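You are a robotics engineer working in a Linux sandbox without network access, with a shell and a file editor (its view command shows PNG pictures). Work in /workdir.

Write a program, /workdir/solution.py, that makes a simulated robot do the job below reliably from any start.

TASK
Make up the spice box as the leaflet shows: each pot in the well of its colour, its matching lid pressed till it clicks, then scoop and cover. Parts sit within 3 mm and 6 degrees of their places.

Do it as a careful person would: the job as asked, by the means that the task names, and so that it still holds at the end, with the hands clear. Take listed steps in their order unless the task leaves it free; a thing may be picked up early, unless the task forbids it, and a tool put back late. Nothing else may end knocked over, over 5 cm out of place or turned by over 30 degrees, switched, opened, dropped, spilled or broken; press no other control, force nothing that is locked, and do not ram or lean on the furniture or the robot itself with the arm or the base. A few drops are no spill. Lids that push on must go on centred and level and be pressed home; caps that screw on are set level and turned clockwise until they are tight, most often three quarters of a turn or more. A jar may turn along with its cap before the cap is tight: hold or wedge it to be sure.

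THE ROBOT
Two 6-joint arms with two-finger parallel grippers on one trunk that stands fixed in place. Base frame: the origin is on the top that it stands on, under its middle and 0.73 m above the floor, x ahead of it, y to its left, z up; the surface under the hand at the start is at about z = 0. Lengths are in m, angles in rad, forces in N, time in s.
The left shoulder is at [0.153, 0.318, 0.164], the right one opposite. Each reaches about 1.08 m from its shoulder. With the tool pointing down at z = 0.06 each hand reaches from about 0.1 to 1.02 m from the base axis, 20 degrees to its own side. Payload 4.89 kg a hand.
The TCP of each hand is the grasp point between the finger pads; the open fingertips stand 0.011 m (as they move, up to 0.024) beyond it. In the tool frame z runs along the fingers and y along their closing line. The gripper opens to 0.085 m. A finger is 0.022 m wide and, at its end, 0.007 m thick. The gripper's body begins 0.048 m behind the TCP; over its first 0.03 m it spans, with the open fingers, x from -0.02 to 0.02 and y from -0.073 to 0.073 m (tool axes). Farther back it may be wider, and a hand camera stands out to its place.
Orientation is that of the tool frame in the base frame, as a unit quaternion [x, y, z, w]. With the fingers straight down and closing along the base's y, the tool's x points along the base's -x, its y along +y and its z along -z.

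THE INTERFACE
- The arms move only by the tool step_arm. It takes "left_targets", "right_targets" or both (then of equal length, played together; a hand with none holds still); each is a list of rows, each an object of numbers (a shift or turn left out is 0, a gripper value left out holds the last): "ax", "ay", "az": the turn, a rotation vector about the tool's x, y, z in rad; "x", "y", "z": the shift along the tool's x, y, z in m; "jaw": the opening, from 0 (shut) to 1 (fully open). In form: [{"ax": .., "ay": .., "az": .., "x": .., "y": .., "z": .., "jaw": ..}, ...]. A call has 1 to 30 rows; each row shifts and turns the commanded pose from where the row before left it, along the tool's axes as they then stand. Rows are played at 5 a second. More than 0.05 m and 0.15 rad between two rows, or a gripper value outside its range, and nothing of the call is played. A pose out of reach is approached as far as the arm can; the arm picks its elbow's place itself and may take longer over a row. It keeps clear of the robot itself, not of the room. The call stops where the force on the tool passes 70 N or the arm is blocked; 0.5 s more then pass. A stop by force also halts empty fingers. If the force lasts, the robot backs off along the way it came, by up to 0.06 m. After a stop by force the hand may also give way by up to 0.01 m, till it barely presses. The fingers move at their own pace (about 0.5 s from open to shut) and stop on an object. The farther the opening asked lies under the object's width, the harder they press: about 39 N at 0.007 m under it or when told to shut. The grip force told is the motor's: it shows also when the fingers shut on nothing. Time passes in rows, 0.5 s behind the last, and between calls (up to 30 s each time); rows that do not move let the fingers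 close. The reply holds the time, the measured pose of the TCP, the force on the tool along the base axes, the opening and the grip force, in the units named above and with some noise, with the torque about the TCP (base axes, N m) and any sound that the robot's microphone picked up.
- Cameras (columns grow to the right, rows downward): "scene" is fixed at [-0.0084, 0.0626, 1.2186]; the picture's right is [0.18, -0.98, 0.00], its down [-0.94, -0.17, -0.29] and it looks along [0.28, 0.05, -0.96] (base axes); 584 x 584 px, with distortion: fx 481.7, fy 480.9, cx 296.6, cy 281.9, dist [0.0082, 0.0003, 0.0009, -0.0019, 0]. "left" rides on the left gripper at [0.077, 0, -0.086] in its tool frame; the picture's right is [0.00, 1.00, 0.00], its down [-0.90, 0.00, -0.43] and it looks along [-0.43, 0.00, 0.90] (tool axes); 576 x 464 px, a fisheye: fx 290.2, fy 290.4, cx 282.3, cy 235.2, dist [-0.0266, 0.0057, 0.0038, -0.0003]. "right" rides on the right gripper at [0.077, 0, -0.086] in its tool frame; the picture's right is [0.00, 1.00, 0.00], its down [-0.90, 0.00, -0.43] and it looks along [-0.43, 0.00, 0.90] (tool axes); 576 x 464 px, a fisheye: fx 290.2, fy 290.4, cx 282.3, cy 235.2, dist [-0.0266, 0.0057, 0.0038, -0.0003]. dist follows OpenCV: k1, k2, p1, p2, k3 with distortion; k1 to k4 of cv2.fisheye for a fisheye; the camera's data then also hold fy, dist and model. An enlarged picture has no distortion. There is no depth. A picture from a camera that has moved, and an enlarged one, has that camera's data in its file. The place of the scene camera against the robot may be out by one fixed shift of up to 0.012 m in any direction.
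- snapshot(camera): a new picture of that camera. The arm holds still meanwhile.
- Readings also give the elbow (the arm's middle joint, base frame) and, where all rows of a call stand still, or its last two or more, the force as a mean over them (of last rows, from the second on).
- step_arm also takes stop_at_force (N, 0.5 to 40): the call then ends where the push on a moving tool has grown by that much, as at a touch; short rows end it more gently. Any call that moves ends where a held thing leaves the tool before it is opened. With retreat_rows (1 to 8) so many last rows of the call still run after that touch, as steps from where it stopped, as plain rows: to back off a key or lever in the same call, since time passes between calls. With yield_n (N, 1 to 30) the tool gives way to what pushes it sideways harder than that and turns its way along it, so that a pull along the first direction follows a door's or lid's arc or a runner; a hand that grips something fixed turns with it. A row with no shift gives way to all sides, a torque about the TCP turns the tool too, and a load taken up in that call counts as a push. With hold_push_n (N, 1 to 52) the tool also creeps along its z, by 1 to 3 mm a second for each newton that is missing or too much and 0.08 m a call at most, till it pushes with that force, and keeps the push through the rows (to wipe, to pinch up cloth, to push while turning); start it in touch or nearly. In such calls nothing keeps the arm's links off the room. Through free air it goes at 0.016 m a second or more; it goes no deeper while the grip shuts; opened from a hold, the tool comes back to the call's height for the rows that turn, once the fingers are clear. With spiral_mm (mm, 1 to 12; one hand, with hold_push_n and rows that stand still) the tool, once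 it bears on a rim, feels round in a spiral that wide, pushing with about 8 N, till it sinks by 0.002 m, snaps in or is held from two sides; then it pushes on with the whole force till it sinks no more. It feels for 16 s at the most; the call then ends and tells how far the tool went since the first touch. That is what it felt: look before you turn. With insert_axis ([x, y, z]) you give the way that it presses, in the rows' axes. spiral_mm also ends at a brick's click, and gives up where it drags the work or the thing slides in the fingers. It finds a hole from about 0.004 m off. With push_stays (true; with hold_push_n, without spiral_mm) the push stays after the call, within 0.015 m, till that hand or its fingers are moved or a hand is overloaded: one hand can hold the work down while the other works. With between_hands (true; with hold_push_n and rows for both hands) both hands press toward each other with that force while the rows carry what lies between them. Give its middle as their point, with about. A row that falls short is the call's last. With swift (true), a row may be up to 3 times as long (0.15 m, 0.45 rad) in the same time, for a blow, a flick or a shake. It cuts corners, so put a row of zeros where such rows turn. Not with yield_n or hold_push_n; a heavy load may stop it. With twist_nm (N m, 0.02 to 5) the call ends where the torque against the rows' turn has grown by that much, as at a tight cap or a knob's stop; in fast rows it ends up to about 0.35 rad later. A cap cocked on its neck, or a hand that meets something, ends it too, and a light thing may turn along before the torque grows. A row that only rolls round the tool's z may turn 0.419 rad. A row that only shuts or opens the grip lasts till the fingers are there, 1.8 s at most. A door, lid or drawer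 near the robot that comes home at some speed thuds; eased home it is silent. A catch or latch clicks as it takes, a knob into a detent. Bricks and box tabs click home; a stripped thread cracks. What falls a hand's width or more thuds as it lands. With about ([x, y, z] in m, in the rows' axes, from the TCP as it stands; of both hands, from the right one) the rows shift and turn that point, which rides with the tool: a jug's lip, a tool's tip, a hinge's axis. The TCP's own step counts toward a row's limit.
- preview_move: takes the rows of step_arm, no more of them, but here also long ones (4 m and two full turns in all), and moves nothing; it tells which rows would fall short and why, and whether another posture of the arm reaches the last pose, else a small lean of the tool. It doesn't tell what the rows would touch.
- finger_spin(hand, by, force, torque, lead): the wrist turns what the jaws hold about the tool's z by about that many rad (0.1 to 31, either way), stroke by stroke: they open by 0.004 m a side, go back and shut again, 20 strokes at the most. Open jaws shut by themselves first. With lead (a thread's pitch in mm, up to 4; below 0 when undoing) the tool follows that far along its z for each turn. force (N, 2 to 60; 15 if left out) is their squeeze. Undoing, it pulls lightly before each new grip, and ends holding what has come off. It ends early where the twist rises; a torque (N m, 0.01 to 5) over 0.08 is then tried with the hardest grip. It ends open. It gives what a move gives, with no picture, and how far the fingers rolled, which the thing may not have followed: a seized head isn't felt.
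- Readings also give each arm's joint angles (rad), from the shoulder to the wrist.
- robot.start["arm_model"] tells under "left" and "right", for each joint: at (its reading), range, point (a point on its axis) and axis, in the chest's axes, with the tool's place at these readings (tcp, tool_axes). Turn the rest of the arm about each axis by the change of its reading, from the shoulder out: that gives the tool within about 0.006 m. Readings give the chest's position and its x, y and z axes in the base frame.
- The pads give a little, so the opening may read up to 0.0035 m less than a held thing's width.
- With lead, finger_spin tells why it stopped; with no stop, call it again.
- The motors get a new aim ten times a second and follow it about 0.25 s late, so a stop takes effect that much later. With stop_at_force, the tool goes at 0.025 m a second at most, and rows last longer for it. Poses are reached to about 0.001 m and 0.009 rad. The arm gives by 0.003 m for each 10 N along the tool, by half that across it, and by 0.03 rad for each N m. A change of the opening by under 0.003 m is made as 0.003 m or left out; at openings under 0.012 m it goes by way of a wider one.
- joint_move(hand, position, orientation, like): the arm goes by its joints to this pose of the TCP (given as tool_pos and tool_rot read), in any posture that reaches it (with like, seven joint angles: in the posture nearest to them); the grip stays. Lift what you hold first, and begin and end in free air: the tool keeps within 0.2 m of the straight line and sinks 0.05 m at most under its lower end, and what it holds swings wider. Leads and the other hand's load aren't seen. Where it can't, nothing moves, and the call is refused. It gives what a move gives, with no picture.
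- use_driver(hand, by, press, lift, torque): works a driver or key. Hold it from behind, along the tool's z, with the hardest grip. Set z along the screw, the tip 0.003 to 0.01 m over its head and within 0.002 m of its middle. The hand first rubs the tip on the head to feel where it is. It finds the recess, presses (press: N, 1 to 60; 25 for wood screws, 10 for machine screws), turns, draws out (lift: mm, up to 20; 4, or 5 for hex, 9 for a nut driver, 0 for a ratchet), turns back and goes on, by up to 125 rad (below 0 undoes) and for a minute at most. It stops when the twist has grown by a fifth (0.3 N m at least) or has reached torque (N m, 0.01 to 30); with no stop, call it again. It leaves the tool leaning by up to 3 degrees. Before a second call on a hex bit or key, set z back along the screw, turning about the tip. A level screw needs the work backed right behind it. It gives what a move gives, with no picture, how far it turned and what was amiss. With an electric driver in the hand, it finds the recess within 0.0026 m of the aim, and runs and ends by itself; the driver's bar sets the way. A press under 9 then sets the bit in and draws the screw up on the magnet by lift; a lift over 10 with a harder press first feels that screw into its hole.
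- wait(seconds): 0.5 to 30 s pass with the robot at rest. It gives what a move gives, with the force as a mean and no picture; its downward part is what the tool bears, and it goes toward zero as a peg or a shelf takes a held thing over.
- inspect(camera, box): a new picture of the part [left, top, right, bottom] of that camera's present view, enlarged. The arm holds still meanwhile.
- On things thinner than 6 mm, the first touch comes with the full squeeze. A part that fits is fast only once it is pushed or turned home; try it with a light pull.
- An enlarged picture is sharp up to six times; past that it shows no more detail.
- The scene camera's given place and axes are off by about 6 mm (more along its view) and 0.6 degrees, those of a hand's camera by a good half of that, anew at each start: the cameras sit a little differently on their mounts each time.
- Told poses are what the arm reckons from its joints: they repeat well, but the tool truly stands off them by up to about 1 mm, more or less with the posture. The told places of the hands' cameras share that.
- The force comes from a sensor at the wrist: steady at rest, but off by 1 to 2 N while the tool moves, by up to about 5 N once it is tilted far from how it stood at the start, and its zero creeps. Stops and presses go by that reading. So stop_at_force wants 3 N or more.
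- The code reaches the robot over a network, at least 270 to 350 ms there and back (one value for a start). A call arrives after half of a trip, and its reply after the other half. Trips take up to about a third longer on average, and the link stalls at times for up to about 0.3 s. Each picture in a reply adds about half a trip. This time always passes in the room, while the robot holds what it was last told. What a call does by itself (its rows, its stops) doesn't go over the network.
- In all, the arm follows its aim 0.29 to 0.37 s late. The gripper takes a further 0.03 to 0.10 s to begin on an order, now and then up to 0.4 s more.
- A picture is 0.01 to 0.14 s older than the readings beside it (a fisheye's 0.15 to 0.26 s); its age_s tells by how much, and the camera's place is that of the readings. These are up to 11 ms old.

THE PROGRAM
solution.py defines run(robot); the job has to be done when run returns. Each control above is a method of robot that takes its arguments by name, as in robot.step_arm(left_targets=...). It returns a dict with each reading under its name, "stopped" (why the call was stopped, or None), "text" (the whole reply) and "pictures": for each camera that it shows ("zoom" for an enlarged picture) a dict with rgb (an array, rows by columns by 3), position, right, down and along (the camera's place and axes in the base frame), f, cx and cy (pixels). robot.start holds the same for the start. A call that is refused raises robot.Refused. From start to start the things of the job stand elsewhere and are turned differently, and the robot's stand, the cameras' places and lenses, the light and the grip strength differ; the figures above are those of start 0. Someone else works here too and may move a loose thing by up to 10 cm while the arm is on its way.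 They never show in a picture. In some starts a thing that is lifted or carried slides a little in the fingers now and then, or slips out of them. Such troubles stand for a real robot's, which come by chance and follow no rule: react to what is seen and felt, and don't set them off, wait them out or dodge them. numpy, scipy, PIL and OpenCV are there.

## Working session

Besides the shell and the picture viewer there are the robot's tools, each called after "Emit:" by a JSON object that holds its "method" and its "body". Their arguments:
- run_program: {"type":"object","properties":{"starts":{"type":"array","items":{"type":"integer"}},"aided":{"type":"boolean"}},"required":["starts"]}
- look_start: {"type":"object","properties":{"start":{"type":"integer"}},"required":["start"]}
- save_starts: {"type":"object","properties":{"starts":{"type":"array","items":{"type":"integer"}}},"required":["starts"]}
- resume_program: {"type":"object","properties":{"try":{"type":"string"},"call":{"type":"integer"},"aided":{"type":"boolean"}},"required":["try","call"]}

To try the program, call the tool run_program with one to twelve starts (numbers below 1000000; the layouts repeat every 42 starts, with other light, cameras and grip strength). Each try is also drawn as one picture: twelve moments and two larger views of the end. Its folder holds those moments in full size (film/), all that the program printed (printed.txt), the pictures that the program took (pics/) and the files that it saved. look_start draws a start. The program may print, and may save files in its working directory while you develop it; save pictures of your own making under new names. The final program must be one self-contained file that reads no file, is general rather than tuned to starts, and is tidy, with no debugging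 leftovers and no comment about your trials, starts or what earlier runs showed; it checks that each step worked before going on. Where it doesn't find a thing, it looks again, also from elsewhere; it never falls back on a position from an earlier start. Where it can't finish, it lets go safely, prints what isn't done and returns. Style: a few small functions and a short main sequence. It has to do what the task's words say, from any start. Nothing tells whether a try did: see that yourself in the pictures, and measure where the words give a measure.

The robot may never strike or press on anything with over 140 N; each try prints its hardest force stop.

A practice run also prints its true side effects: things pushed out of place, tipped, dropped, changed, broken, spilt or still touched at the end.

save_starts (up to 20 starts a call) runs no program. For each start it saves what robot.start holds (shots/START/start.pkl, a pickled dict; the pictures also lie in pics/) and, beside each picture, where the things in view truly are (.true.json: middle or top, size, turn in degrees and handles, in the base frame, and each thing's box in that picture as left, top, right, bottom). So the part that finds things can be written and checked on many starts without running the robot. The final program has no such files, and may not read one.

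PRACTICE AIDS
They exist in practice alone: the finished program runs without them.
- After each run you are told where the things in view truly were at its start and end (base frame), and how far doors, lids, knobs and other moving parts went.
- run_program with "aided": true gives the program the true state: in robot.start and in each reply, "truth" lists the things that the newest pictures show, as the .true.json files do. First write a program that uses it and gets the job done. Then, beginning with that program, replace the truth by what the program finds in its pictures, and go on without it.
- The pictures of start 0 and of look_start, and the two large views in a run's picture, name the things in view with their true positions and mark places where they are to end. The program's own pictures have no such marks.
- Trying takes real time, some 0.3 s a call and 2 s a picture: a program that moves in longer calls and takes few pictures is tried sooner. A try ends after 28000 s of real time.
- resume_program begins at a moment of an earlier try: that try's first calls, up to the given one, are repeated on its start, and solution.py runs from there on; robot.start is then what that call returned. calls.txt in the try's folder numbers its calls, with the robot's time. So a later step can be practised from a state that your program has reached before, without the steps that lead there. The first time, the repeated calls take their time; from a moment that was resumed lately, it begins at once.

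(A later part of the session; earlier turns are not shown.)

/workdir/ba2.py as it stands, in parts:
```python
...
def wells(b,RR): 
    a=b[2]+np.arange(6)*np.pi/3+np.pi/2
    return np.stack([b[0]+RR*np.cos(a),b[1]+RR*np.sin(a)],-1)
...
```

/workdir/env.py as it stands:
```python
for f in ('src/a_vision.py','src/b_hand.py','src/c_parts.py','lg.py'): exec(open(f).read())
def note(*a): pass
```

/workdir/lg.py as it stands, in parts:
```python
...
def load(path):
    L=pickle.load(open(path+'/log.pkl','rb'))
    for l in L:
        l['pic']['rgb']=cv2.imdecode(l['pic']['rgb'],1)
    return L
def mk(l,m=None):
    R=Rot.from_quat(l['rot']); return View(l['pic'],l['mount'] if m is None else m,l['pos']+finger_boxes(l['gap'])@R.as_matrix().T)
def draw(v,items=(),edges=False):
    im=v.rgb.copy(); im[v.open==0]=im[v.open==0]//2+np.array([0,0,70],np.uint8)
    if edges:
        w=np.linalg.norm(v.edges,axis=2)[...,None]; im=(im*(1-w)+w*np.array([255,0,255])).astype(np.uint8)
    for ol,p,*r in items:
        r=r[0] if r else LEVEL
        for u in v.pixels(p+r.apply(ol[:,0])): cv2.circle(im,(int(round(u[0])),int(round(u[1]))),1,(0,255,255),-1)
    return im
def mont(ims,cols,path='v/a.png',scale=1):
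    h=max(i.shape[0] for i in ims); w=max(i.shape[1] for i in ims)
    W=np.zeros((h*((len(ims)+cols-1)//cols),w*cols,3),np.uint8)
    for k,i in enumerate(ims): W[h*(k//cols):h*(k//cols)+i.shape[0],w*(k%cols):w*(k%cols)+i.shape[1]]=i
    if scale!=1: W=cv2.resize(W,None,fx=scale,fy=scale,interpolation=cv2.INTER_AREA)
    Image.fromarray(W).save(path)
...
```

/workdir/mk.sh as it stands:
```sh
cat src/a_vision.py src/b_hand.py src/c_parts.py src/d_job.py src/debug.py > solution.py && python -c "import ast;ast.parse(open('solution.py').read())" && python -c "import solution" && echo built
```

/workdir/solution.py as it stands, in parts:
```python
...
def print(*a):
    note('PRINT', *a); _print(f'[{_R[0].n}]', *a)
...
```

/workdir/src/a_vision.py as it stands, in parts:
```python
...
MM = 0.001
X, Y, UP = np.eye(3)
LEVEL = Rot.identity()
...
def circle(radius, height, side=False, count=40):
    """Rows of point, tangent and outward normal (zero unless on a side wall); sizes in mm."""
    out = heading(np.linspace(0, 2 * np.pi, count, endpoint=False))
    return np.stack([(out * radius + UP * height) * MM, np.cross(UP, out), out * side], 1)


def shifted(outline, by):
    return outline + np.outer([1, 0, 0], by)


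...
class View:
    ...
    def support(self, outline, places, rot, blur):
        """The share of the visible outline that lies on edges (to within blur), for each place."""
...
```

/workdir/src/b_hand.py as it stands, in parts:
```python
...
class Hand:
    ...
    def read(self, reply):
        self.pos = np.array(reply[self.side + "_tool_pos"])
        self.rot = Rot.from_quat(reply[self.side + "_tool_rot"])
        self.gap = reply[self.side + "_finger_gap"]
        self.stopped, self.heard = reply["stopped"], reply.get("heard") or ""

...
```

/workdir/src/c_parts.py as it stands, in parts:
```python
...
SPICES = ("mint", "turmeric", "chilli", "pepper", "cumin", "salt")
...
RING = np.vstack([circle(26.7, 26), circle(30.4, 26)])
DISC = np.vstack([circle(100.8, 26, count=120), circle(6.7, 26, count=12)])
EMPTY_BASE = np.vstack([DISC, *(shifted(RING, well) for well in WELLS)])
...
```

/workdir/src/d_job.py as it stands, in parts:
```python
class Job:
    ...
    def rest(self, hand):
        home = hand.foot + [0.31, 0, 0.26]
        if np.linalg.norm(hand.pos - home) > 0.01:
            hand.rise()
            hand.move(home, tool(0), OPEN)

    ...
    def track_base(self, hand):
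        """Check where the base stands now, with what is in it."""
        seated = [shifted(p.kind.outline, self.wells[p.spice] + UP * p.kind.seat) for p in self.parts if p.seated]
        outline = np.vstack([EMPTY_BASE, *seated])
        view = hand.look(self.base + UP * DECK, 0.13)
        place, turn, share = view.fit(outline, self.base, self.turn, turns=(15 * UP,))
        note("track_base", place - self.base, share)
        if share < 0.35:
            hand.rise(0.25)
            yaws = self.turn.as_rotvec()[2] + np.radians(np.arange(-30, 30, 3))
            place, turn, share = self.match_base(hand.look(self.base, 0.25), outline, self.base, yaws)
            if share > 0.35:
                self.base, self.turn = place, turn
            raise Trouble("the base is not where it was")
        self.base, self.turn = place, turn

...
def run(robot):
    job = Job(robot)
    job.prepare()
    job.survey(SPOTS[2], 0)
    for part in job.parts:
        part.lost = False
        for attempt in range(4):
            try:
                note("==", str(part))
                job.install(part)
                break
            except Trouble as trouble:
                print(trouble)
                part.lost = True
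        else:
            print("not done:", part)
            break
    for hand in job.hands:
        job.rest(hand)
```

```bash
cd /workdir; sed -n '/== mint lid/,$p' runs/013_start0/notes.txt | grep -v "examine\|grip"; echo; sed -n '/== scoop/,$p' runs/013_start1/notes.txt; grep -h "held\|seated\|press" runs/013_start1/notes.txt | tail -22
```

```text
 206 p81   383.0 == mint lid
 208 p81   388.3 pose mint lid [118.0 10.0]
 217 p83   408.7 pose mint lid [139.4 10.0]
 220 p84   415.8 track_base [0.0011 0.0008 0.0000] 0.612
 221 p85   415.8 mouth [0.1 -0.4 0.0] 1.015
 222 p86   415.8 held [0.1 0.4 -0.0] [-0.1 -0.0] 0.895
 225 p86   425.9 seated True [0.2 0.1 0.7]
 234 p87   445.6 press 35 snap [0.9 1.0 -0.9]
 236 p87   448.5 == turmeric lid
 237 p87   448.5 pose turmeric lid [39.8 30.0]
 246 p89   467.2 pose turmeric lid [134.0 30.0]
 249 p90   475.8 track_base [0.0005 -0.0007 0.0000] 0.543
 250 p91   475.8 mouth [-0.6 0.9 0.0] 1.013
 251 p92   475.8 held [-0.2 -0.5 0.3] [-0.3 -0.4] 0.903
 254 p92   486.9 seated True [0.2 0.1 1.2]
 265 p93   508.9 press 35 snap [0.7 0.7 -0.7]
 267 p93   511.9 == chilli lid
 269 p93   515.8 pose chilli lid [-50.7 0.0]
 278 p95   533.4 pose chilli lid [-61.3 0.0]
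 281 p96   541.6 track_base [-0.0005 -0.0004 0.0000] 0.491
 282 p97   541.6 mouth [0.6 -0.0 0.0] 0.868
 283 p98   541.6 held [-0.7 -0.6 0.1] [0.3 -0.0] 0.932
 290 p98   556.8 seated True [0.3 -0.3 0.5]
 298 p99   571.6 press 35 snap [0.8 -0.4 -0.8]
 300 p99   574.5 == pepper lid
 305 p99   579.7 pose pepper lid [17.6 20.0]
 314 p101  597.9 pose pepper lid [144.6 20.0]
 317 p102  607.0 track_base [0.0004 0.0006 0.0000] 0.520
 318 p103  607.0 mouth [-0.9 -0.0 0.0] 1.032
 319 p104  607.0 held [-0.3 -0.1 0.3] [0.2 -0.3] 0.885
 323 p104  617.6 seated True [0.3 0.6 1.1]
 330 p105  634.5 press 35 snap [0.7 0.4 -0.9]
 332 p105  637.4 == cumin lid
 334 p105  641.3 pose cumin lid [-59.6 0.0]
 343 p107  659.0 pose cumin lid [-62.4 0.0]
 346 p108  665.5 track_base [-0.0004 -0.0005 0.0000] 0.486
 347 p109  665.5 mouth [0.5 0.2 0.0] 0.981
 348 p110  665.5 held [-1.2 -0.4 0.0] [0.0 0.3] 0.938
 355 p110  681.1 seated True [0.3 -0.6 1.0]
 366 p111  699.6 press 35 snap [0.7 -1.1 -0.8]
 368 p111  702.5 == salt lid
 369 p111  702.5 pose salt lid [-35.0 15.0]
 378 p113  720.8 pose salt lid [-144.8 15.0]
 381 p114  729.3 track_base [-0.0003 -0.0000 0.0000] 0.406
 382 p115  729.3 mouth [0.5 -0.3 0.0] 0.911
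 383 p116  729.3 held [-0.7 0.3 0.7] [0.5 0.9] 0.969
 390 p116  745.2 seated True [-0.3 0.0 1.2]
 397 p117  762.1 press 35 snap [1.0 -0.7 -0.6]
 399 p117  765.0 == scoop
 400 p117  765.0 pose scoop [-23.9 0.0]
 409 p119  782.3 pose scoop [-58.4 0.0]
 412 p120  790.2 track_base [0.0005 0.0001 0.0000] 0.411
 413 p121  790.2 mouth [-0.1 -0.0 0.0] 0.676
 414 p122  790.2 held [-0.6 -0.5 -0.4] [-0.3 0.1] 0.849
 421 p122  809.1 seated True [0.0 -0.0 -0.8]
 424 p123  812.4 == cover
 426 p123  817.9 pose cover [15.8 0.0]
 435 p125  832.8 pose cover [51.6 0.0]
 438 p126  839.9 track_base [0.0003 0.0007 0.0000] 0.338
 440 p127  842.6 PRINT the base is not where it was
 440 p127  842.6 == cover
 441 p127  842.6 pose cover [51.6 0.0]
 444 p128  847.7 track_base [-0.0003 0.0002 0.0000] 0.347
 446 p129  850.6 PRINT the base is not where it was
 446 p129  850.6 == cover
 447 p129  850.6 pose cover [51.6 0.0]
 450 p130  855.5 track_base [-0.0003 0.0004 0.0000] 0.346
 452 p131  858.4 PRINT the base is not where it was
 452 p131  858.4 == cover
 453 p131  858.4 pose cover [51.6 0.0]
 456 p132  863.4 track_base [-0.0003 0.0002 0.0000] 0.340
 458 p133  866.2 PRINT the base is not where it was
 458 p133  866.2 PRINT not done: cover
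 459 p133  872.7 PRINT heard thud

 407 p114  729.5 == scoop
 408 p114  729.5 pose scoop [-25.8 0.0]
 410 p115  732.9 examine scoop [0.4655 0.2237 0.0037] 0.858
 413 p116  738.1 examine scoop [0.4658 0.2240 0.0034] 0.867
 416 p116  745.1 grip 0.022 [0.0006 0.0000 0.0000]
 417 p116  745.1 pose scoop [-56.8 0.0]
 420 p117  752.4 track_base [0.0000 -0.0006 0.0000] 0.406
 421 p118  752.4 mouth [-0.1 0.4 0.0] 0.615
 422 p119  752.4 held [0.8 0.5 0.2] [-0.1 -0.1] 0.766
 425 p119  765.2 seated True [1.1 0.1 -0.4]
 428 p120  768.4 examine scoop [0.3658 -0.0458 0.0082] 0.901
 428 p120  768.4 == cover
 430 p120  773.8 pose cover [14.3 0.0]
 432 p121  776.4 examine cover [0.3815 -0.3381 0.0044] 0.823
 435 p122  780.7 examine cover [0.3816 -0.3381 0.0041] 0.864
 438 p122  787.8 grip 0.029 [0.0002 -0.0005 -0.0002]
 439 p122  787.8 pose cover [50.8 0.0]
 443 p123  796.0 track_base [-0.0009 0.0002 0.0000] 0.352
 444 p124  796.0 mouth [-0.3 0.1 0.0] 0.470
 445 p125  796.0 held [-0.1 0.1 -0.0] [0.0 -0.2] 0.802
 449 p125  810.0 seated True [0.5 0.5 -0.1]
 452 p126  812.9 examine cover [0.3646 -0.0457 0.0081] 0.720
 215 p83   383.3 held [-1.0 0.2 0.4] [-0.2 -0.2] 0.876
 222 p83   397.4 seated True [0.2 0.0 0.6]
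 232 p84   417.2 press 35 snap [0.9 0.3 -1.0]
 249 p89   445.7 held [-0.5 -0.0 0.7] [-0.1 0.1] 0.893
 256 p89   460.8 seated True [0.0 -0.2 1.2]
 263 p90   477.1 press 35 snap [1.3 0.8 -0.9]
 281 p95   508.4 held [-0.3 -0.1 -0.3] [0.3 0.6] 0.926
 288 p95   522.4 seated True [-0.2 0.0 0.9]
 299 p96   539.8 press 35 snap [0.2 -0.9 -0.9]
 318 p101  570.6 held [0.0 0.3 0.2] [0.2 -0.1] 0.861
 325 p101  585.2 seated True [0.4 0.2 0.7]
 334 p102  603.7 press 35 snap [1.3 1.2 -1.0]
 352 p107  633.5 held [0.9 0.4 0.1] [-0.7 0.2] 0.848
 359 p107  648.3 seated True [-0.3 -0.0 1.0]
 370 p108  665.4 press 35 snap [1.4 -1.0 -0.9]
 387 p113  692.1 held [0.1 0.6 -0.5] [-1.1 0.4] 0.859
 394 p113  705.9 seated True [0.7 -0.1 0.8]
 405 p114  726.8 press 35 snap [1.2 -0.0 -0.9]
 422 p119  752.4 held [0.8 0.5 0.2] [-0.1 -0.1] 0.766
 425 p119  765.2 seated True [1.1 0.1 -0.4]
 445 p125  796.0 held [-0.1 0.1 -0.0] [0.0 -0.2] 0.802
 449 p125  810.0 seated True [0.5 0.5 -0.1]
```

```bash
cd /workdir; python - <<'EOF'
s=open('src/d_job.py').read()
s=s.replace('''        seated = [shifted(p.kind.outline, self.wells[p.spice] + UP * p.kind.seat) for p in self.parts if p.seated]
        outline = np.vstack([EMPTY_BASE, *seated])
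''','''        tops = {spice: RING for spice in SPICES}
        tops.update({p.spice: shifted(p.kind.outline[:-40], UP * p.kind.seat) for p in self.parts if p.seated})
        outline = np.vstack([DISC, *(shifted(top, self.wells[spice]) for spice, top in tops.items())])
''')
s=s.replace("if share < 0.35:","if share < 0.3:").replace("if share > 0.35:","if share > 0.3:")
s=s.replace('''    for hand in job.hands:
        job.rest(hand)''','''    for hand in job.hands:
        if not hand.held:
            job.rest(hand)''')
open('src/d_job.py','w').write(s)
EOF
sh mk.sh
```

```text
built
```

Emit:
{"method": "run_program", "body": {"starts": [2,3,4,5,6,7,8,9], "aided": true}}

```text
start 2: the program ran to its end; ended at 454 s after 277 calls; force stops 0; side effects: sb mint lid is still touched; picture: runs/014_start2/film.png
truly, at the start (base frame, m): spice box base middle [0.363, -0.073, 0.013], turned -91.0 degrees; chilli pot middle [0.395, 0.25, 0.024], turned -95.0 degrees; turmeric pot middle [0.319, 0.345, 0.024], turned -95.0 degrees; mint pot middle [0.387, 0.164, 0.024], turned -95.0 degrees; salt pot middle [0.302, 0.172, 0.024], turned -95.0 degrees; cumin pot middle [0.31, 0.259, 0.024], turned -95.0 degrees; pepper pot middle [0.403, 0.337, 0.024], turned -95.0 degrees; spice scoop middle [0.47, 0.243, 0.034], turned -95.0 degrees; spice box cover middle [0.38, -0.348, 0.05], turned -92.0 degrees; chilli lid middle [0.225, 0.267, 0.016], turned -95.0 degrees; turmeric lid middle [0.216, -0.43, 0.016], turned -92.0 degrees; mint lid middle [0.221, -0.256, 0.016], turned -92.0 degrees; salt lid middle [0.233, 0.353, 0.016], turned -95.0 degrees; cumin lid middle [0.216, 0.18, 0.016], turned -95.0 degrees; pepper lid middle [0.218,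 -0.343, 0.016], turned -92.0 degrees; spice box leaflet middle [0.625, -0.06, 0.133], turned -90.0 degrees
truly, at the end (base frame, m): spice box base middle [0.363, -0.073, 0.013], turned -91.0 degrees; chilli pot middle [0.361, -0.14, 0.028], turned -70.0 degrees; turmeric pot middle [0.42, -0.107, 0.028], turned -112.0 degrees; mint pot middle [0.453, -0.008, 0.049], turned -109.0 degrees; salt pot middle [0.364, -0.006, 0.028], turned -59.0 degrees; cumin pot middle [0.306, -0.039, 0.028], turned -117.0 degrees; pepper pot middle [0.304, -0.105, 0.028], turned -146.0 degrees; spice scoop middle [0.47, 0.243, 0.034], turned -95.0 degrees; spice box cover middle [0.38, -0.348, 0.05], turned -92.0 degrees; chilli lid middle [0.225, 0.267, 0.016], turned -95.0 degrees; turmeric lid middle [0.216, -0.43, 0.016], turned -92.0 degrees; mint lid middle [0.453, -0.008, 0.076], turned -68.0 degrees; salt lid middle [0.233, 0.353, 0.016], turned -95.0 degrees; cumin lid middle [0.216, 0.18, 0.016], turned -95.0 degrees; spice box leaflet middle [0.625, -0.06, 0.133], turned -90.0 degrees; spice pot tray middle [0.345, 0.255, 0.01], turned -95.0 degrees
[227] the mint lid did not click
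[267] the seat of the mint lid is not clear
[272] the seat of the mint lid is not clear
[277] the seat of the mint lid is not clear
[277] not done: mint lid
calls 277 pictures 114 time 453.2

start 3: the program ran to its end; ended at 479 s after 300 calls; force stops 0; side effects: sb mint lid is still touched; picture: runs/014_start3/film.png
truly, at the start (base frame, m): spice box base middle [0.366, -0.11, 0.013], turned -85.0 degrees; chilli pot middle [0.398, 0.166, 0.024], turned -93.0 degrees; turmeric pot middle [0.318, 0.258, 0.024], turned -93.0 degrees; mint pot middle [0.393, 0.079, 0.024], turned -93.0 degrees; salt pot middle [0.308, 0.084, 0.024], turned -93.0 degrees; cumin pot middle [0.313, 0.171, 0.024], turned -93.0 degrees; pepper pot middle [0.403, 0.253, 0.024], turned -93.0 degrees; spice scoop middle [0.473, 0.162, 0.034], turned -93.0 degrees; spice box cover middle [0.362, -0.425, 0.05], turned -101.0 degrees; chilli lid middle [0.227, 0.176, 0.016], turned -93.0 degrees; turmeric lid middle [0.187, -0.481, 0.016], turned -101.0 degrees; mint lid middle [0.219, -0.31, 0.016], turned -101.0 degrees; salt lid middle [0.232, 0.263, 0.016], turned -93.0 degrees; cumin lid middle [0.222, 0.09, 0.016], turned -93.0 degrees; pepper lid middle [0.203, -0.395, 0.016], turned -101.0 degrees; spice box leaflet middle [0.625, -0.11, 0.133], turned -90.0 degrees
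truly, at the end (base frame, m): spice box base middle [0.366, -0.11, 0.013], turned -85.0 degrees; chilli pot middle [0.371, -0.177, 0.028], turned -164.0 degrees; turmeric pot middle [0.426, -0.138, 0.028], turned -118.0 degrees; mint pot middle [0.453, -0.04, 0.049], turned -101.0 degrees; salt pot middle [0.36, -0.044, 0.028], turned -44.0 degrees; cumin pot middle [0.305, -0.082, 0.028], turned -113.0 degrees; pepper pot middle [0.311, -0.147, 0.028], turned -134.0 degrees; spice scoop middle [0.473, 0.162, 0.034], turned -93.0 degrees; spice box cover middle [0.362, -0.425, 0.05], turned -101.0 degrees; chilli lid middle [0.227, 0.176, 0.016], turned -93.0 degrees; mint lid middle [0.453, -0.04, 0.077], turned -39.0 degrees; salt lid middle [0.232, 0.263, 0.016], turned -93.0 degrees; cumin lid middle [0.222, 0.09, 0.016], turned -93.0 degrees; pepper lid middle [0.203, -0.395, 0.016], turned -101.0 degrees; spice box leaflet middle [0.625, -0.11, 0.133], turned -90.0 degrees; spice pot tray middle [0.348, 0.169, 0.01], turned -93.0 degrees
[251] the mint lid did not click
[290] the seat of the mint lid is not clear
[295] the seat of the mint lid is not clear
[300] the seat of the mint lid is not clear
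[300] not done: mint lid
calls 300 pictures 125 time 477.4

start 4: the program ran to its end; ended at 482 s after 278 calls; force stops 0; side effects: sb mint lid is still touched; picture: runs/014_start4/film.png
truly, at the start (base frame, m): spice box base middle [0.343, -0.08, 0.013], turned -90.0 degrees; chilli pot middle [0.401, 0.233, 0.024], turned -93.0 degrees; turmeric pot middle [0.321, 0.324, 0.024], turned -93.0 degrees; mint pot middle [0.397, 0.146, 0.024], turned -93.0 degrees; salt pot middle [0.312, 0.15, 0.024], turned -93.0 degrees; cumin pot middle [0.316, 0.237, 0.024], turned -93.0 degrees; pepper pot middle [0.406, 0.319, 0.024], turned -93.0 degrees; spice scoop middle [0.476, 0.229, 0.034], turned -93.0 degrees; spice box cover middle [0.375, -0.369, 0.05], turned -93.0 degrees; chilli lid middle [0.23, 0.242, 0.016], turned -93.0 degrees; turmeric lid middle [0.209, -0.449, 0.016], turned -93.0 degrees; mint lid middle [0.217, -0.275, 0.016], turned -93.0 degrees; salt lid middle [0.235, 0.329, 0.016], turned -93.0 degrees; cumin lid middle [0.226, 0.155, 0.016], turned -93.0 degrees; pepper lid middle [0.213, -0.362, 0.016], turned -93.0 degrees; spice box leaflet middle [0.625, -0.06, 0.133], turned -90.0 degrees
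truly, at the end (base frame, m): spice box base middle [0.344, -0.08, 0.013], turned -90.0 degrees; chilli pot middle [0.343, -0.147, 0.028], turned -68.0 degrees; turmeric pot middle [0.402, -0.113, 0.028], turned -115.0 degrees; mint pot middle [0.431, -0.013, 0.05], turned -108.0 degrees; salt pot middle [0.344, -0.012, 0.028], turned -58.0 degrees; cumin pot middle [0.286, -0.046, 0.028], turned -122.0 degrees; pepper pot middle [0.286, -0.113, 0.028], turned -144.0 degrees; spice scoop middle [0.476, 0.229, 0.034], turned -93.0 degrees; spice box cover middle [0.375, -0.369, 0.05], turned -93.0 degrees; chilli lid middle [0.23, 0.242, 0.016], turned -93.0 degrees; turmeric lid middle [0.209, -0.449, 0.016], turned -93.0 degrees; mint lid middle [0.432, -0.013, 0.077], turned -35.0 degrees; salt lid middle [0.235, 0.329, 0.016], turned -93.0 degrees; cumin lid middle [0.226, 0.155, 0.016], turned -93.0 degrees; pepper lid middle [0.213, -0.362, 0.016], turned -93.0 degrees; spice box leaflet middle [0.625, -0.06, 0.133], turned -90.0 degrees
[229] the mint lid did not click
[268] the seat of the mint lid is not clear
[273] the seat of the mint lid is not clear
[278] the seat of the mint lid is not clear
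[278] not done: mint lid
calls 278 pictures 117 time 481.1

start 5: the program ran to its end; ended at 489 s after 284 calls; force stops 0; side effects: sb mint lid is still touched; picture: runs/014_start5/film.png
truly, at the start (base frame, m): spice box base middle [0.34, -0.06, 0.013], turned -90.0 degrees; chilli pot middle [0.394, 0.211, 0.024], turned -89.0 degrees; turmeric pot middle [0.308, 0.296, 0.024], turned -89.0 degrees; mint pot middle [0.396, 0.124, 0.024], turned -89.0 degrees; salt pot middle [0.311, 0.122, 0.024], turned -89.0 degrees; cumin pot middle [0.309, 0.209, 0.024], turned -89.0 degrees; pepper pot middle [0.393, 0.298, 0.024], turned -89.0 degrees; spice scoop middle [0.469, 0.212, 0.034], turned -89.0 degrees; spice box cover middle [0.372, -0.334, 0.05], turned -93.0 degrees; chilli lid middle [0.223, 0.208, 0.016], turned -89.0 degrees; turmeric lid middle [0.206, -0.414, 0.016], turned -93.0 degrees; mint lid middle [0.214, -0.24, 0.016], turned -93.0 degrees; salt lid middle [0.222, 0.295, 0.016], turned -89.0 degrees; cumin lid middle [0.225, 0.121, 0.016], turned -89.0 degrees; pepper lid middle [0.21, -0.327, 0.016], turned -93.0 degrees; spice box leaflet middle [0.63, -0.079, 0.133], turned -89.0 degrees
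truly, at the end (base frame, m): spice box base middle [0.34, -0.06, 0.013], turned -90.0 degrees; chilli pot middle [0.34, -0.126, 0.028], turned -68.0 degrees; turmeric pot middle [0.398, -0.093, 0.028], turned -112.0 degrees; mint pot middle [0.428, 0.008, 0.049], turned -100.0 degrees; salt pot middle [0.341, 0.008, 0.028], turned -50.0 degrees; cumin pot middle [0.282, -0.026, 0.028], turned -112.0 degrees; pepper pot middle [0.282, -0.093, 0.028], turned -136.0 degrees; spice scoop middle [0.469, 0.212, 0.034], turned -89.0 degrees; spice box cover middle [0.372, -0.334, 0.05], turned -93.0 degrees; chilli lid middle [0.223, 0.208, 0.016], turned -89.0 degrees; turmeric lid middle [0.206, -0.414, 0.016], turned -93.0 degrees; mint lid middle [0.427, 0.008, 0.076], turned -77.0 degrees; salt lid middle [0.222, 0.295, 0.016], turned -89.0 degrees; cumin lid middle [0.225, 0.121, 0.016], turned -89.0 degrees; pepper lid middle [0.21, -0.327, 0.016], turned -93.0 degrees; spice box leaflet middle [0.63, -0.079, 0.133], turned -89.0 degrees
[238] the mint lid did not click
[274] the seat of the mint lid is not clear
[279] the seat of the mint lid is not clear
[284] the seat of the mint lid is not clear
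[284] not done: mint lid
calls 284 pictures 114 time 487.4

start 6: the program ran to its end; ended at 511 s after 298 calls; force stops 0; side effects: sb mint lid is still touched; picture: runs/014_start6/film.png
truly, at the start (base frame, m): spice box base middle [0.364, -0.083, 0.013], turned -85.0 degrees; chilli pot middle [0.385, 0.227, 0.024], turned -94.0 degrees; turmeric pot middle [0.307, 0.319, 0.024], turned -94.0 degrees; mint pot middle [0.379, 0.14, 0.024], turned -94.0 degrees; salt pot middle [0.295, 0.146, 0.024], turned -94.0 degrees; cumin pot middle [0.301, 0.232, 0.024], turned -94.0 degrees; pepper pot middle [0.392, 0.313, 0.024], turned -94.0 degrees; spice scoop middle [0.46, 0.221, 0.034], turned -94.0 degrees; spice box cover middle [0.373, -0.361, 0.05], turned -89.0 degrees; chilli lid middle [0.215, 0.238, 0.016], turned -94.0 degrees; turmeric lid middle [0.212, -0.45, 0.016], turned -89.0 degrees; mint lid middle [0.21, -0.276, 0.016], turned -89.0 degrees; salt lid middle [0.221, 0.325, 0.016], turned -94.0 degrees; cumin lid middle [0.209, 0.152, 0.016], turned -94.0 degrees; pepper lid middle [0.211, -0.363, 0.016], turned -89.0 degrees; spice box leaflet middle [0.63, -0.052, 0.133], turned -90.0 degrees
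truly, at the end (base frame, m): spice box base middle [0.364, -0.083, 0.013], turned -85.0 degrees; chilli pot middle [0.37, -0.149, 0.028], turned -162.0 degrees; turmeric pot middle [0.424, -0.111, 0.028], turned 179.0 degrees; mint pot middle [0.451, -0.013, 0.049], turned -105.0 degrees; salt pot middle [0.357, -0.016, 0.028], turned -48.0 degrees; cumin pot middle [0.304, -0.055, 0.028], turned -119.0 degrees; pepper pot middle [0.31, -0.12, 0.028], turned -142.0 degrees; spice scoop middle [0.46, 0.221, 0.034], turned -94.0 degrees; spice box cover middle [0.373, -0.361, 0.05], turned -89.0 degrees; chilli lid middle [0.215, 0.238, 0.016], turned -94.0 degrees; turmeric lid middle [0.212, -0.45, 0.016], turned -89.0 degrees; mint lid middle [0.451, -0.013, 0.076], turned 4.0 degrees; salt lid middle [0.221, 0.325, 0.016], turned -94.0 degrees; cumin lid middle [0.209, 0.152, 0.016], turned -94.0 degrees; pepper lid middle [0.211, -0.363, 0.016], turned -89.0 degrees; spice box leaflet middle [0.63, -0.052, 0.133], turned -90.0 degrees
[90] the turmeric pot is not where it was
[248] the mint lid did not click
[288] the seat of the mint lid is not clear
[293] the seat of the mint lid is not clear
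[298] the seat of the mint lid is not clear
[298] not done: mint lid
calls 298 pictures 138 time 509.3

start 7: the program ran to its end; ended at 896 s after 446 calls; force stops 0; side effects: none; picture: runs/014_start7/film.png
truly, at the start (base frame, m): spice box base middle [0.354, -0.054, 0.013], turned -86.0 degrees; chilli pot middle [0.389, 0.23, 0.024], turned -90.0 degrees; turmeric pot middle [0.303, 0.316, 0.024], turned -90.0 degrees; mint pot middle [0.389, 0.143, 0.024], turned -90.0 degrees; salt pot middle [0.304, 0.142, 0.024], turned -90.0 degrees; cumin pot middle [0.304, 0.229, 0.024], turned -90.0 degrees; pepper pot middle [0.388, 0.317, 0.024], turned -90.0 degrees; spice scoop middle [0.464, 0.23, 0.034], turned -90.0 degrees; spice box cover middle [0.357, -0.352, 0.05], turned -78.0 degrees; chilli lid middle [0.218, 0.229, 0.016], turned -90.0 degrees; turmeric lid middle [0.215, -0.47, 0.016], turned -78.0 degrees; mint lid middle [0.18, -0.299, 0.016], turned -78.0 degrees; salt lid middle [0.217, 0.316, 0.016], turned -90.0 degrees; cumin lid middle [0.218, 0.142, 0.016], turned -90.0 degrees; pepper lid middle [0.198, -0.385, 0.016], turned -78.0 degrees; spice box leaflet middle [0.615, -0.059, 0.133], turned -91.0 degrees
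truly, at the end (base frame, m): spice box base middle [0.355, -0.055, 0.013], turned -86.0 degrees; chilli pot middle [0.359, -0.122, 0.028], turned -165.0 degrees; turmeric pot middle [0.415, -0.084, 0.028], turned -114.0 degrees; mint pot middle [0.41, -0.016, 0.028], turned -101.0 degrees; salt pot middle [0.35, 0.012, 0.028], turned -50.0 degrees; cumin pot middle [0.295, -0.026, 0.028], turned -114.0 degrees; pepper pot middle [0.299, -0.092, 0.028], turned -137.0 degrees; spice scoop middle [0.355, -0.054, 0.038], turned -124.0 degrees; spice box cover middle [0.355, -0.054, 0.054], turned -40.0 degrees; chilli lid middle [0.359, -0.122, 0.054], turned -99.0 degrees; turmeric lid middle [0.415, -0.084, 0.054], turned -152.0 degrees; mint lid middle [0.41, -0.016, 0.054], turned -37.0 degrees; salt lid middle [0.35, 0.012, 0.054], turned 160.0 degrees; cumin lid middle [0.295, -0.026, 0.054], turned -91.0 degrees; pepper lid middle [0.299, -0.092, 0.054], turned 51.0 degrees; spice cover tray middle [0.316, -0.36, 0.006], turned -78.0 degrees
[173] the salt pot is not where it was
calls 446 pictures 137 time 896.3

start 8: the program ran to its end; ended at 1017 s after 608 calls; force stops 0; side effects: none; picture: runs/014_start8/film.png
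truly, at the start (base frame, m): spice box base middle [0.34, -0.06, 0.013], turned -90.0 degrees; chilli pot middle [0.391, 0.223, 0.024], turned -88.0 degrees; turmeric pot middle [0.302, 0.306, 0.024], turned -88.0 degrees; mint pot middle [0.394, 0.136, 0.024], turned -88.0 degrees; salt pot middle [0.309, 0.132, 0.024], turned -88.0 degrees; cumin pot middle [0.306, 0.219, 0.024], turned -88.0 degrees; pepper pot middle [0.387, 0.309, 0.024], turned -88.0 degrees; spice scoop middle [0.466, 0.226, 0.034], turned -88.0 degrees; spice box cover middle [0.356, -0.345, 0.05], turned -95.0 degrees; chilli lid middle [0.22, 0.216, 0.016], turned -88.0 degrees; turmeric lid middle [0.186, -0.416, 0.016], turned -95.0 degrees; mint lid middle [0.203, -0.243, 0.016], turned -95.0 degrees; salt lid middle [0.216, 0.302, 0.016], turned -88.0 degrees; cumin lid middle [0.224, 0.129, 0.016], turned -88.0 degrees; pepper lid middle [0.195, -0.33, 0.016], turned -95.0 degrees; spice box leaflet middle [0.627, -0.047, 0.133], turned -92.0 degrees
truly, at the end (base frame, m): spice box base middle [0.341, -0.06, 0.013], turned -90.0 degrees; chilli pot middle [0.341, -0.127, 0.028], turned -173.0 degrees; turmeric pot middle [0.4, -0.093, 0.028], turned -111.0 degrees; mint pot middle [0.399, -0.025, 0.028], turned -100.0 degrees; salt pot middle [0.34, 0.007, 0.028], turned -49.0 degrees; cumin pot middle [0.283, -0.026, 0.028], turned -112.0 degrees; pepper pot middle [0.283, -0.092, 0.028], turned -138.0 degrees; spice scoop middle [0.466, 0.226, 0.034], turned -88.0 degrees; spice box cover middle [0.356, -0.345, 0.05], turned -95.0 degrees; chilli lid middle [0.341, -0.127, 0.054], turned -98.0 degrees; turmeric lid middle [0.4, -0.093, 0.054], turned -173.0 degrees;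 mint lid middle [0.399, -0.025, 0.054], turned 110.0 degrees; salt lid middle [0.216, 0.302, 0.016], turned -88.0 degrees; cumin lid middle [0.224, 0.129, 0.016], turned -88.0 degrees; pepper lid middle [0.283, -0.092, 0.055], turned 129.0 degrees; spice cover tray middle [0.315, -0.341, 0.006], turned -95.0 degrees
[235] stopped stopped in row 17 (right hand): the arm was blocked (arm near the robot's body); the commanded pose is now the measured one
[235] the right hand did not get through
[348] the pepper lid did not click
[434] the pepper lid is not to be seen
[517] the pepper lid is not to be seen
[607] the pepper lid is not to be seen
[607] not done: pepper lid
calls 608 pictures 345 time 1016.4

start 9: the program ran to its end; ended at 823 s after 450 calls; force stops 0; side effects: sb cover is still touched; picture: runs/014_start9/film.png
truly, at the start (base frame, m): spice box base middle [0.372, -0.076, 0.013], turned -83.0 degrees; chilli pot middle [0.39, 0.22, 0.024], turned -90.0 degrees; turmeric pot middle [0.305, 0.307, 0.024], turned -90.0 degrees; mint pot middle [0.39, 0.133, 0.024], turned -90.0 degrees; salt pot middle [0.305, 0.133, 0.024], turned -90.0 degrees; cumin pot middle [0.305, 0.22, 0.024], turned -90.0 degrees; pepper pot middle [0.39, 0.307, 0.024], turned -90.0 degrees; spice scoop middle [0.465, 0.22, 0.034], turned -90.0 degrees; spice box cover middle [0.352, -0.363, 0.05], turned -87.0 degrees; chilli lid middle [0.219, 0.22, 0.016], turned -90.0 degrees; turmeric lid middle [0.195, -0.459, 0.016], turned -87.0 degrees; mint lid middle [0.186, -0.285, 0.016], turned -87.0 degrees; salt lid middle [0.219, 0.307, 0.016], turned -90.0 degrees; cumin lid middle [0.219, 0.133, 0.016], turned -90.0 degrees; pepper lid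 middle [0.19, -0.372, 0.016], turned -87.0 degrees; spice box leaflet middle [0.618, -0.097, 0.133], turned -92.0 degrees
truly, at the end (base frame, m): spice box base middle [0.373, -0.076, 0.013], turned -83.0 degrees; chilli pot middle [0.381, -0.142, 0.028], turned -164.0 degrees; turmeric pot middle [0.435, -0.101, 0.028], turned -112.0 degrees; mint pot middle [0.427, -0.035, 0.028], turned -100.0 degrees; salt pot middle [0.365, -0.01, 0.028], turned -43.0 degrees; cumin pot middle [0.312, -0.05, 0.028], turned -116.0 degrees; pepper pot middle [0.32, -0.117, 0.028], turned -139.0 degrees; spice scoop middle [0.373, -0.076, 0.038], turned -122.0 degrees; spice box cover middle [0.373, -0.076, 0.129], turned -50.0 degrees; chilli lid middle [0.381, -0.142, 0.054], turned -97.0 degrees; turmeric lid middle [0.435, -0.101, 0.054], turned 26.0 degrees; mint lid middle [0.427, -0.035, 0.054], turned -43.0 degrees; salt lid middle [0.365, -0.01, 0.054], turned -20.0 degrees; cumin lid middle [0.312, -0.05, 0.054], turned -91.0 degrees; pepper lid middle [0.32, -0.117, 0.054], turned 40.0 degrees; spice box leaflet middle [0.618, -0.097, 0.133], turned -92.0 degrees
[435] the seat of the cover is not clear
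[440] the seat of the cover is not clear
[445] the seat of the cover is not clear
[450] the seat of the cover is not clear
[450] not done: cover
calls 450 pictures 132 time 822.0
```

```bash
cd /workdir; for s in 2 3 4 5 6 7 8 9; do echo "-- $s"; grep -h "press" runs/014_start$s/notes.txt | cut -c18- | tr '\n' ';'; echo; done; sed -n '/== mint lid/,/PRINT/p' runs/014_start2/notes.txt | head -16;  sed -n '215,230p' runs/014_start2/calls.txt | cut -c1-250
```

```text
-- 2
press 35  [1.1 0.5 0.5];press 50  [1.2 1.0 0.4];
-- 3
press 35  [1.5 0.8 0.3];press 50  [2.1 0.9 0.3];
-- 4
press 35  [0.9 0.8 0.4];press 50  [2.0 1.1 0.1];
-- 5
press 35  [0.5 0.6 0.9];press 50  [0.7 0.8 0.7];
-- 6
press 35  [1.4 0.8 0.4];press 50  [1.8 1.1 0.3];
-- 7
press 35 snap [1.5 0.7 -0.7];press 35 snap [1.2 0.8 -0.9];press 35 snap [0.9 -0.9 -1.2];press 35 snap [1.4 0.8 -1.1];press 35 snap [0.7 -0.6 -1.0];press 35 snap [1.4 -1.1 -1.1];
-- 8
press 35 snap [0.9 0.5 -1.0];press 35 snap [0.9 0.5 -1.0];press 35 snap [0.3 -1.4 -0.8];press 35  [0.8 0.6 0.2];press 50  [1.3 0.5 0.1];
-- 9
press 35 snap [1.2 0.6 -0.8];press 35 snap [1.3 0.8 -1.1];press 35 snap [0.9 -1.0 -1.0];press 35 snap [1.0 0.9 -1.2];press 35 snap [0.4 -0.6 -1.0];press 35 snap [0.5 -0.3 -1.1];
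 194 p76   339.4 == mint lid
 196 p76   344.3 pose mint lid [112.8 10.0]
 198 p77   350.6 examine lid [0.2213 -0.2569 0.0036] 0.956
 201 p78   356.7 examine lid [0.2210 -0.2568 0.0030] 0.952
 204 p78   363.2 grip 0.018 [-0.0002 0.0012 0.0002]
 205 p78   363.2 pose mint lid [136.3 10.0]
 208 p79   369.8 track_base [0.0007 0.0005 0.0000] 0.681
 209 p80   369.8 mouth [-0.3 0.0 0.0] 0.882
 210 p81   369.8 held [0.1 0.6 0.4] [-0.5 0.2] 0.888
 215 p81   380.4 seated True [-0.1 0.6 0.8]
 218 p82   383.2 examine lid [0.4227 -0.0413 0.0434] 0.986
 226 p82   400.4 press 35  [1.1 0.5 0.5]
 227 p82   403.3 press 50  [1.2 1.0 0.4]
 227 p82   403.3 PRINT the mint lid did not click
 227 p82   403.3 == mint lid
 232 p84   408.9 examine pot [0.4207 -0.1071 0.0087] 0.828
215 380.4 s step_arm
216 381.7 s step_arm
217 383.2 s step_arm
218 383.5 s inspect
219 388.7 s step_arm
220 391.2 s step_arm
221 392.3 s step_arm
222 393.3 s step_arm
223 394.4 s step_arm
224 395.5 s step_arm
225 397.6 s step_arm
226 400.4 s step_arm
227 403.3 s step_arm
228 404.8 s step_arm
229 405.8 s step_arm
230 408.9 s step_arm
```

```bash
cd /workdir; cat > src/x_press.py <<'EOF'

class FakeRobot:
    pass
def run(robot):
    import pickle
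    st0=pickle.load(open('/workdir/shots/2/start.pkl','rb')) if False else None
    print(robot.start.keys()); print(robot.start['text'])
    r=robot.step_arm(right_targets=[{}]*10, hold_push_n=35); print(r['text'])
    r=robot.step_arm(right_targets=[{'z':-0.012}]*4+[{'jaw':1.0}]); print(r['right_tool_pos'])
    r=robot.inspect(camera='right',box=[200,170,370,340]); print([t for t in r['truth'] if 'mint' in t['name']])
EOF
cp src/x_press.py solution.py
```

```text
(no output)
```

Emit:
{"method": "resume_program", "body": {"try": "014_start2", "call": 225, "aided": true}}

```text
start 2: the program ran to its end; ended at 403 s after 3 calls; force stops 0; side effects: none; picture: runs/015_start2/film.png
truly, at the start (base frame, m): spice box base middle [0.363, -0.073, 0.013], turned -91.0 degrees; chilli pot middle [0.395, 0.25, 0.024], turned -95.0 degrees; turmeric pot middle [0.319, 0.345, 0.024], turned -95.0 degrees; mint pot middle [0.387, 0.164, 0.024], turned -95.0 degrees; salt pot middle [0.302, 0.172, 0.024], turned -95.0 degrees; cumin pot middle [0.31, 0.259, 0.024], turned -95.0 degrees; pepper pot middle [0.403, 0.337, 0.024], turned -95.0 degrees; spice scoop middle [0.47, 0.243, 0.034], turned -95.0 degrees; spice box cover middle [0.38, -0.348, 0.05], turned -92.0 degrees; chilli lid middle [0.225, 0.267, 0.016], turned -95.0 degrees; turmeric lid middle [0.216, -0.43, 0.016], turned -92.0 degrees; mint lid middle [0.221, -0.256, 0.016], turned -92.0 degrees; salt lid middle [0.233, 0.353, 0.016], turned -95.0 degrees; cumin lid middle [0.216, 0.18, 0.016], turned -95.0 degrees; pepper lid middle [0.218, -0.343, 0.016], turned -92.0 degrees; spice box leaflet middle [0.625, -0.06, 0.133], turned -90.0 degrees
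truly, at the end (base frame, m): spice box base middle [0.363, -0.073, 0.013], turned -91.0 degrees; chilli pot middle [0.361, -0.14, 0.028], turned -70.0 degrees; turmeric pot middle [0.42, -0.107, 0.028], turned -112.0 degrees; mint pot middle [0.422, -0.04, 0.028], turned -109.0 degrees; salt pot middle [0.364, -0.006, 0.028], turned -59.0 degrees; cumin pot middle [0.306, -0.039, 0.028], turned -117.0 degrees; pepper pot middle [0.304, -0.105, 0.028], turned -146.0 degrees; spice scoop middle [0.47, 0.243, 0.034], turned -95.0 degrees; spice box cover middle [0.38, -0.348, 0.05], turned -92.0 degrees; chilli lid middle [0.225, 0.267, 0.016], turned -95.0 degrees; mint lid middle [0.423, -0.04, 0.055], turned -68.0 degrees; salt lid middle [0.233, 0.353, 0.016], turned -95.0 degrees; cumin lid middle [0.216, 0.18, 0.016], turned -95.0 degrees; spice box leaflet middle [0.625, -0.06, 0.133], turned -90.0 degrees; spice pot tray middle [0.345, 0.255, 0.01], turned -95.0 degrees; spice cover tray middle [0.339, -0.347, 0.006], turned -92.0 degrees
rasp_force', 'left_joint angles', 'left_elbow', 'right_tool_pos', 'right_tool_rot', 'right_ft_force', 'right_moment', 'right_finger_gap', 'right_grasp_force', 'right_joint angles', 'right_elbow', "right joints allow a turn about the tool's z of", 'chest position', 'chest axes', 'heard', 'stopped in row 6 (right hand)', 'truth', 'pictures', 'arm_model'])
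time: 397.6
left_tool_pos: [0.3702, 0.4196, 0.2595]
left_tool_rot: [0.003, 1.0, 0.0, -0.001]
left_ft_force: [-0.2, 0.2, 0.5]
left_moment: [-0.01, -0.04, 0.03]
left_finger_gap: 0.0851
left_grasp_force: 0.1
left_joint angles: [-0.445, -0.518, 0.0, 2.169, 1.649, 1.571, -0.45]
left_elbow: [-0.1271, 0.323, 0.533]
right_tool_pos: [0.4227, -0.0415, 0.0914]
right_tool_rot: [-0.395, 0.919, -0.001, 0.001]
right_ft_force: [0.5, 0.2, 0.3]
right_moment: [0.04, 0.05, 0.01]
right_finger_gap: 0.0
right_grasp_force: 21.8
right_joint angles: [0.548, 0.237, 0.0, 2.005, 2.241, 1.573, -0.262]
right_elbow: [0.1421, -0.362, 0.5771]
right joints allow a turn about the tool's z of: [3.316, -2.793]
chest position: [-0.0, 0.0001, 0.1638]
chest axes: [[1.0, 0.0, 0.0], [0.0, 1.0, 0.0], [0.0, 0.0, 1.0]]
heard: snap
stopped in row 6 (right hand): the force on the tool changed by as much as was asked; the commanded pose now lies on the row's line, as far along as the tool got
time: 400.4
left_tool_pos: [0.37, 0.4196, 0.2597]
left_tool_rot: [0.003, 1.0, 0.0, -0.001]
left_ft_force: [0.1, 0.3, 0.3]
left_mean force: [-0.09, 0.23, 0.38]
left_moment: [-0.03, 0.01, 0.02]
left_finger_gap: 0.0851
left_grasp_force: 0.1
left_joint angles: [-0.445, -0.518, 0.0, 2.169, 1.649, 1.571, -0.45]
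left_elbow: [-0.1271, 0.323, 0.533]
right_tool_pos: [0.4237, -0.0409, 0.0909]
right_tool_rot: [-0.395, 0.919, -0.001, 0.002]
right_ft_force: [-5.2, -4.2, 36.7]
right_mean force: [-4.52, -3.4, 30.65]
right_moment: [-0.17, 0.19, 0.02]
right_finger_gap: 0.0
right_grasp_force: 22.4
right_joint angles: [0.55, 0.239, 0.0, 2.004, 2.246, 1.573, -0.262]
right_elbow: [0.142, -0.361, 0.5771]
right joints allow a turn about the tool's z of: [3.316, -2.793]
chest position: [-0.0001, 0.0001, 0.1638]
chest axes: [[1.0, 0.0, 0.0005], [0.0, 1.0, -0.0001], [-0.0005, 0.0001, 1.0]]
[0.4218, -0.0416, 0.1245]
[{'name': 'mint pot', 'centre': [0.422, -0.04, 0.028], 'size': [0.052, 0.052, 0.04], 'yaw': -109.0, 'tilt': 0, 'foot_top_z': [0.008, 0.048]}, {'name': 'mint lid', 'centre': [0.423, -0.04, 0.055], 'size': [0.052, 0.052, 0.024], 'yaw': -68.0, 'tilt': 0, 'foot_top_z': [0.043, 0.067]}]
```

```bash
cd /workdir; awk '$1>=222 && $1<=240' runs/014_start8/notes.txt; grep -h "mouth\|track" runs/014_start9/notes.txt | tail -5; grep -h "track_base" runs/014_start*/notes.txt | awk '{print $NF}' | sort -n | head -8 | tr '\n' ' '; cat > t13.py <<'EOF'
exec(open('env.py').read())
L=load('runs/014_start9'); o=[]
b=np.array([0.3727,-0.076,0])
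for i in (-3,-2,-1):
    v=mk(L[i]); print(L[i]['name']); o.append(draw(v,[(DISC,b)],i==-1))
mont(o,3)
EOF
python t13.py
```

```text
 223 p85   406.4 examine lid [0.3973 -0.0258 0.0436] 0.921
 231 p85   424.6 press 35 snap [0.9 0.5 -1.0]
 233 p85   427.4 == turmeric lid
 234 p85   427.4 pose turmeric lid [2.2 30.0]
 235 p85   432.1 PRINT stopped stopped in row 17 (right hand): the arm was blocked (arm near the robot's body); the commanded pose is now the measured one
 235 p85   432.1 PRINT the right hand did not get through
 235 p85   432.1 == turmeric lid
 238 p87   434.9 examine pot [0.3983 -0.0939 0.0087] 0.842
 239 p88   434.9 examine pot [0.3408 -0.1267 0.0088] 0.863
 240 p89   434.9 examine pot [0.2824 -0.0925 0.0090] 0.772
 440 p127  813.3 mouth [-0.3 -0.4 0.0] 0.322
 444 p128  817.6 track_base [-0.0003 0.0003 0.0000] 0.402
 445 p129  817.6 mouth [-0.6 -0.4 0.0] 0.314
 449 p130  822.0 track_base [-0.0000 0.0001 0.0000] 0.401
 450 p131  822.0 mouth [-2.7 -2.7 0.0] 0.395
0.391 0.399 0.401 0.402 0.446 0.538 0.543 0.548 insert
track_base
insert
```

View /workdir/v/a.png

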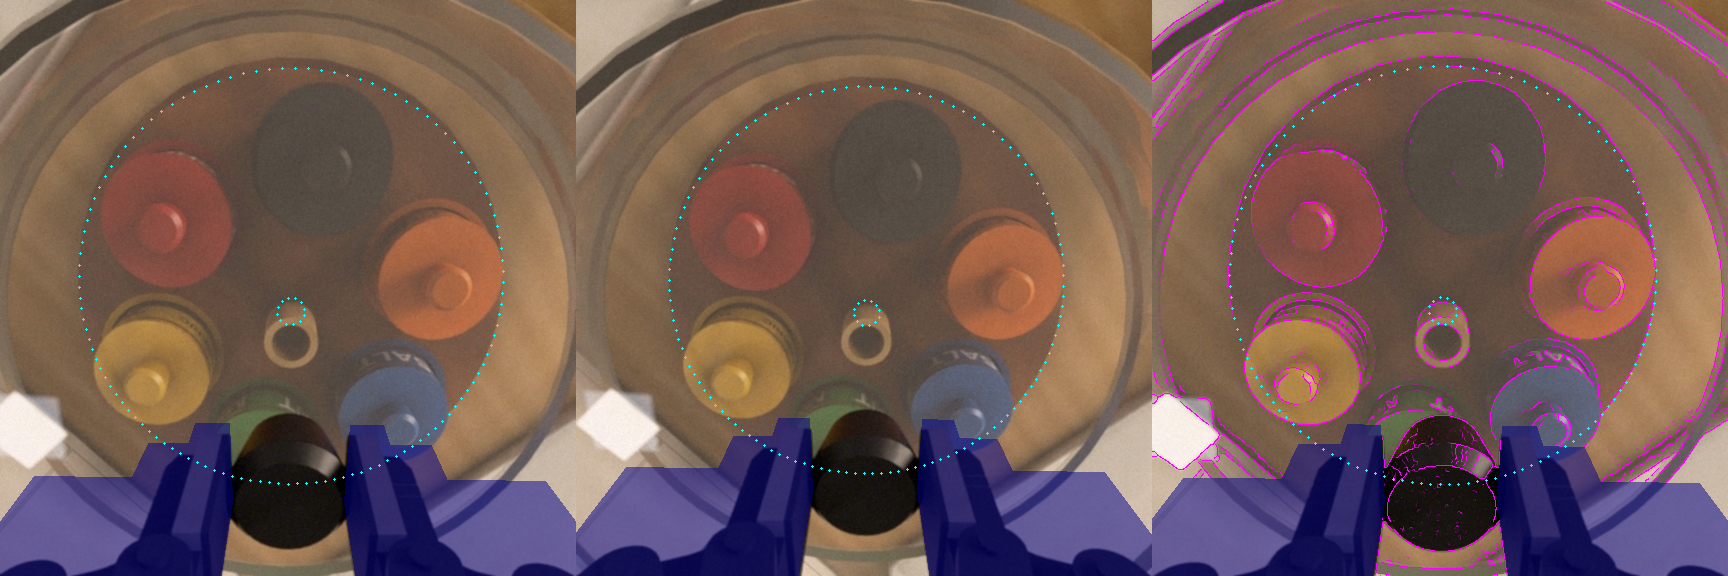

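```bash
cd /workdir; cat > t14.py <<'EOF'
exec(open('env.py').read())
CAL=pickle.load(open('cal010.pkl','rb'))
rs=np.arange(99,110,0.25); zs=np.arange(-2,29,0.5); P=0
for s in range(6):
    L=load(f'runs/010_start{s}')
    for side,idx in (('right',(2,3,4,5,12)),('left',(6,7,8,9))):
        x=CAL[s,side]
        for i in idx:
            v=mk(L[i],x[:6]); c=np.r_[x[6:8],0]
            P=P+np.array([v.support(circle(r,0,True,120),c+np.outer(zs,UP)*MM,LEVEL,0.3*MM) for r in rs]).T/54
for i,j in zip(*np.nonzero((P==maximum_filter(P,5))&(P>0.3))): print(rs[j],zs[i],P[i,j].round(2))
EOF
python t14.py; cat > held.py <<'EOF'
import sys,glob,re
for f in sorted(glob.glob(f'runs/{sys.argv[1]}_start*/notes.txt')):
    cur=''
    for l in open(f):
        w=l.split()
        if w[3]=='==': cur=' '.join(w[4:])
        if w[3]=='held':
            v=[float(x) for x in re.findall(r'-?\d+\.\d+',l[l.index('held'):])]
            if max(map(abs,v[:5]))>1.5 or v[5]<0.7: print(f.split('/')[1],cur,l.strip())
EOF
python held.py 014; grep -h -B4 -A1 "not where" runs/014_start[67]/notes.txt
```

```text
014_start5 chilli pot 128 p61   221.5 held [0.8 1.6 -0.6] [-0.5 -0.3] 0.909
014_start9 chilli pot 123 p60   212.8 held [1.6 -0.6 0.3] [-0.0 0.3] 0.932
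014_start9 turmeric lid 248 p90   452.5 held [-1.3 0.7 2.1] [-3.6 3.9] 0.841
  84 p50   143.9 == turmeric pot
  85 p50   143.9 pose turmeric pot [-37.2 0.0]
  87 p51   149.2 examine pot [0.3066 0.3192 0.0040] 1.041
  90 p52   155.2 examine pot [0.2853 0.3204 0.0113] 0.099
  90 p52   155.2 PRINT the turmeric pot is not where it was
  90 p52   155.2 == turmeric pot
--
 167 p69   326.2 == salt pot
 168 p69   326.2 pose salt pot [-48.7 0.0]
 170 p70   330.2 examine pot [0.3040 0.1417 0.0038] 1.035
 173 p71   336.4 examine pot [0.3104 0.1510 0.0161] 0.090
 173 p71   336.4 PRINT the salt pot is not where it was
 173 p71   336.4 == salt pot
```

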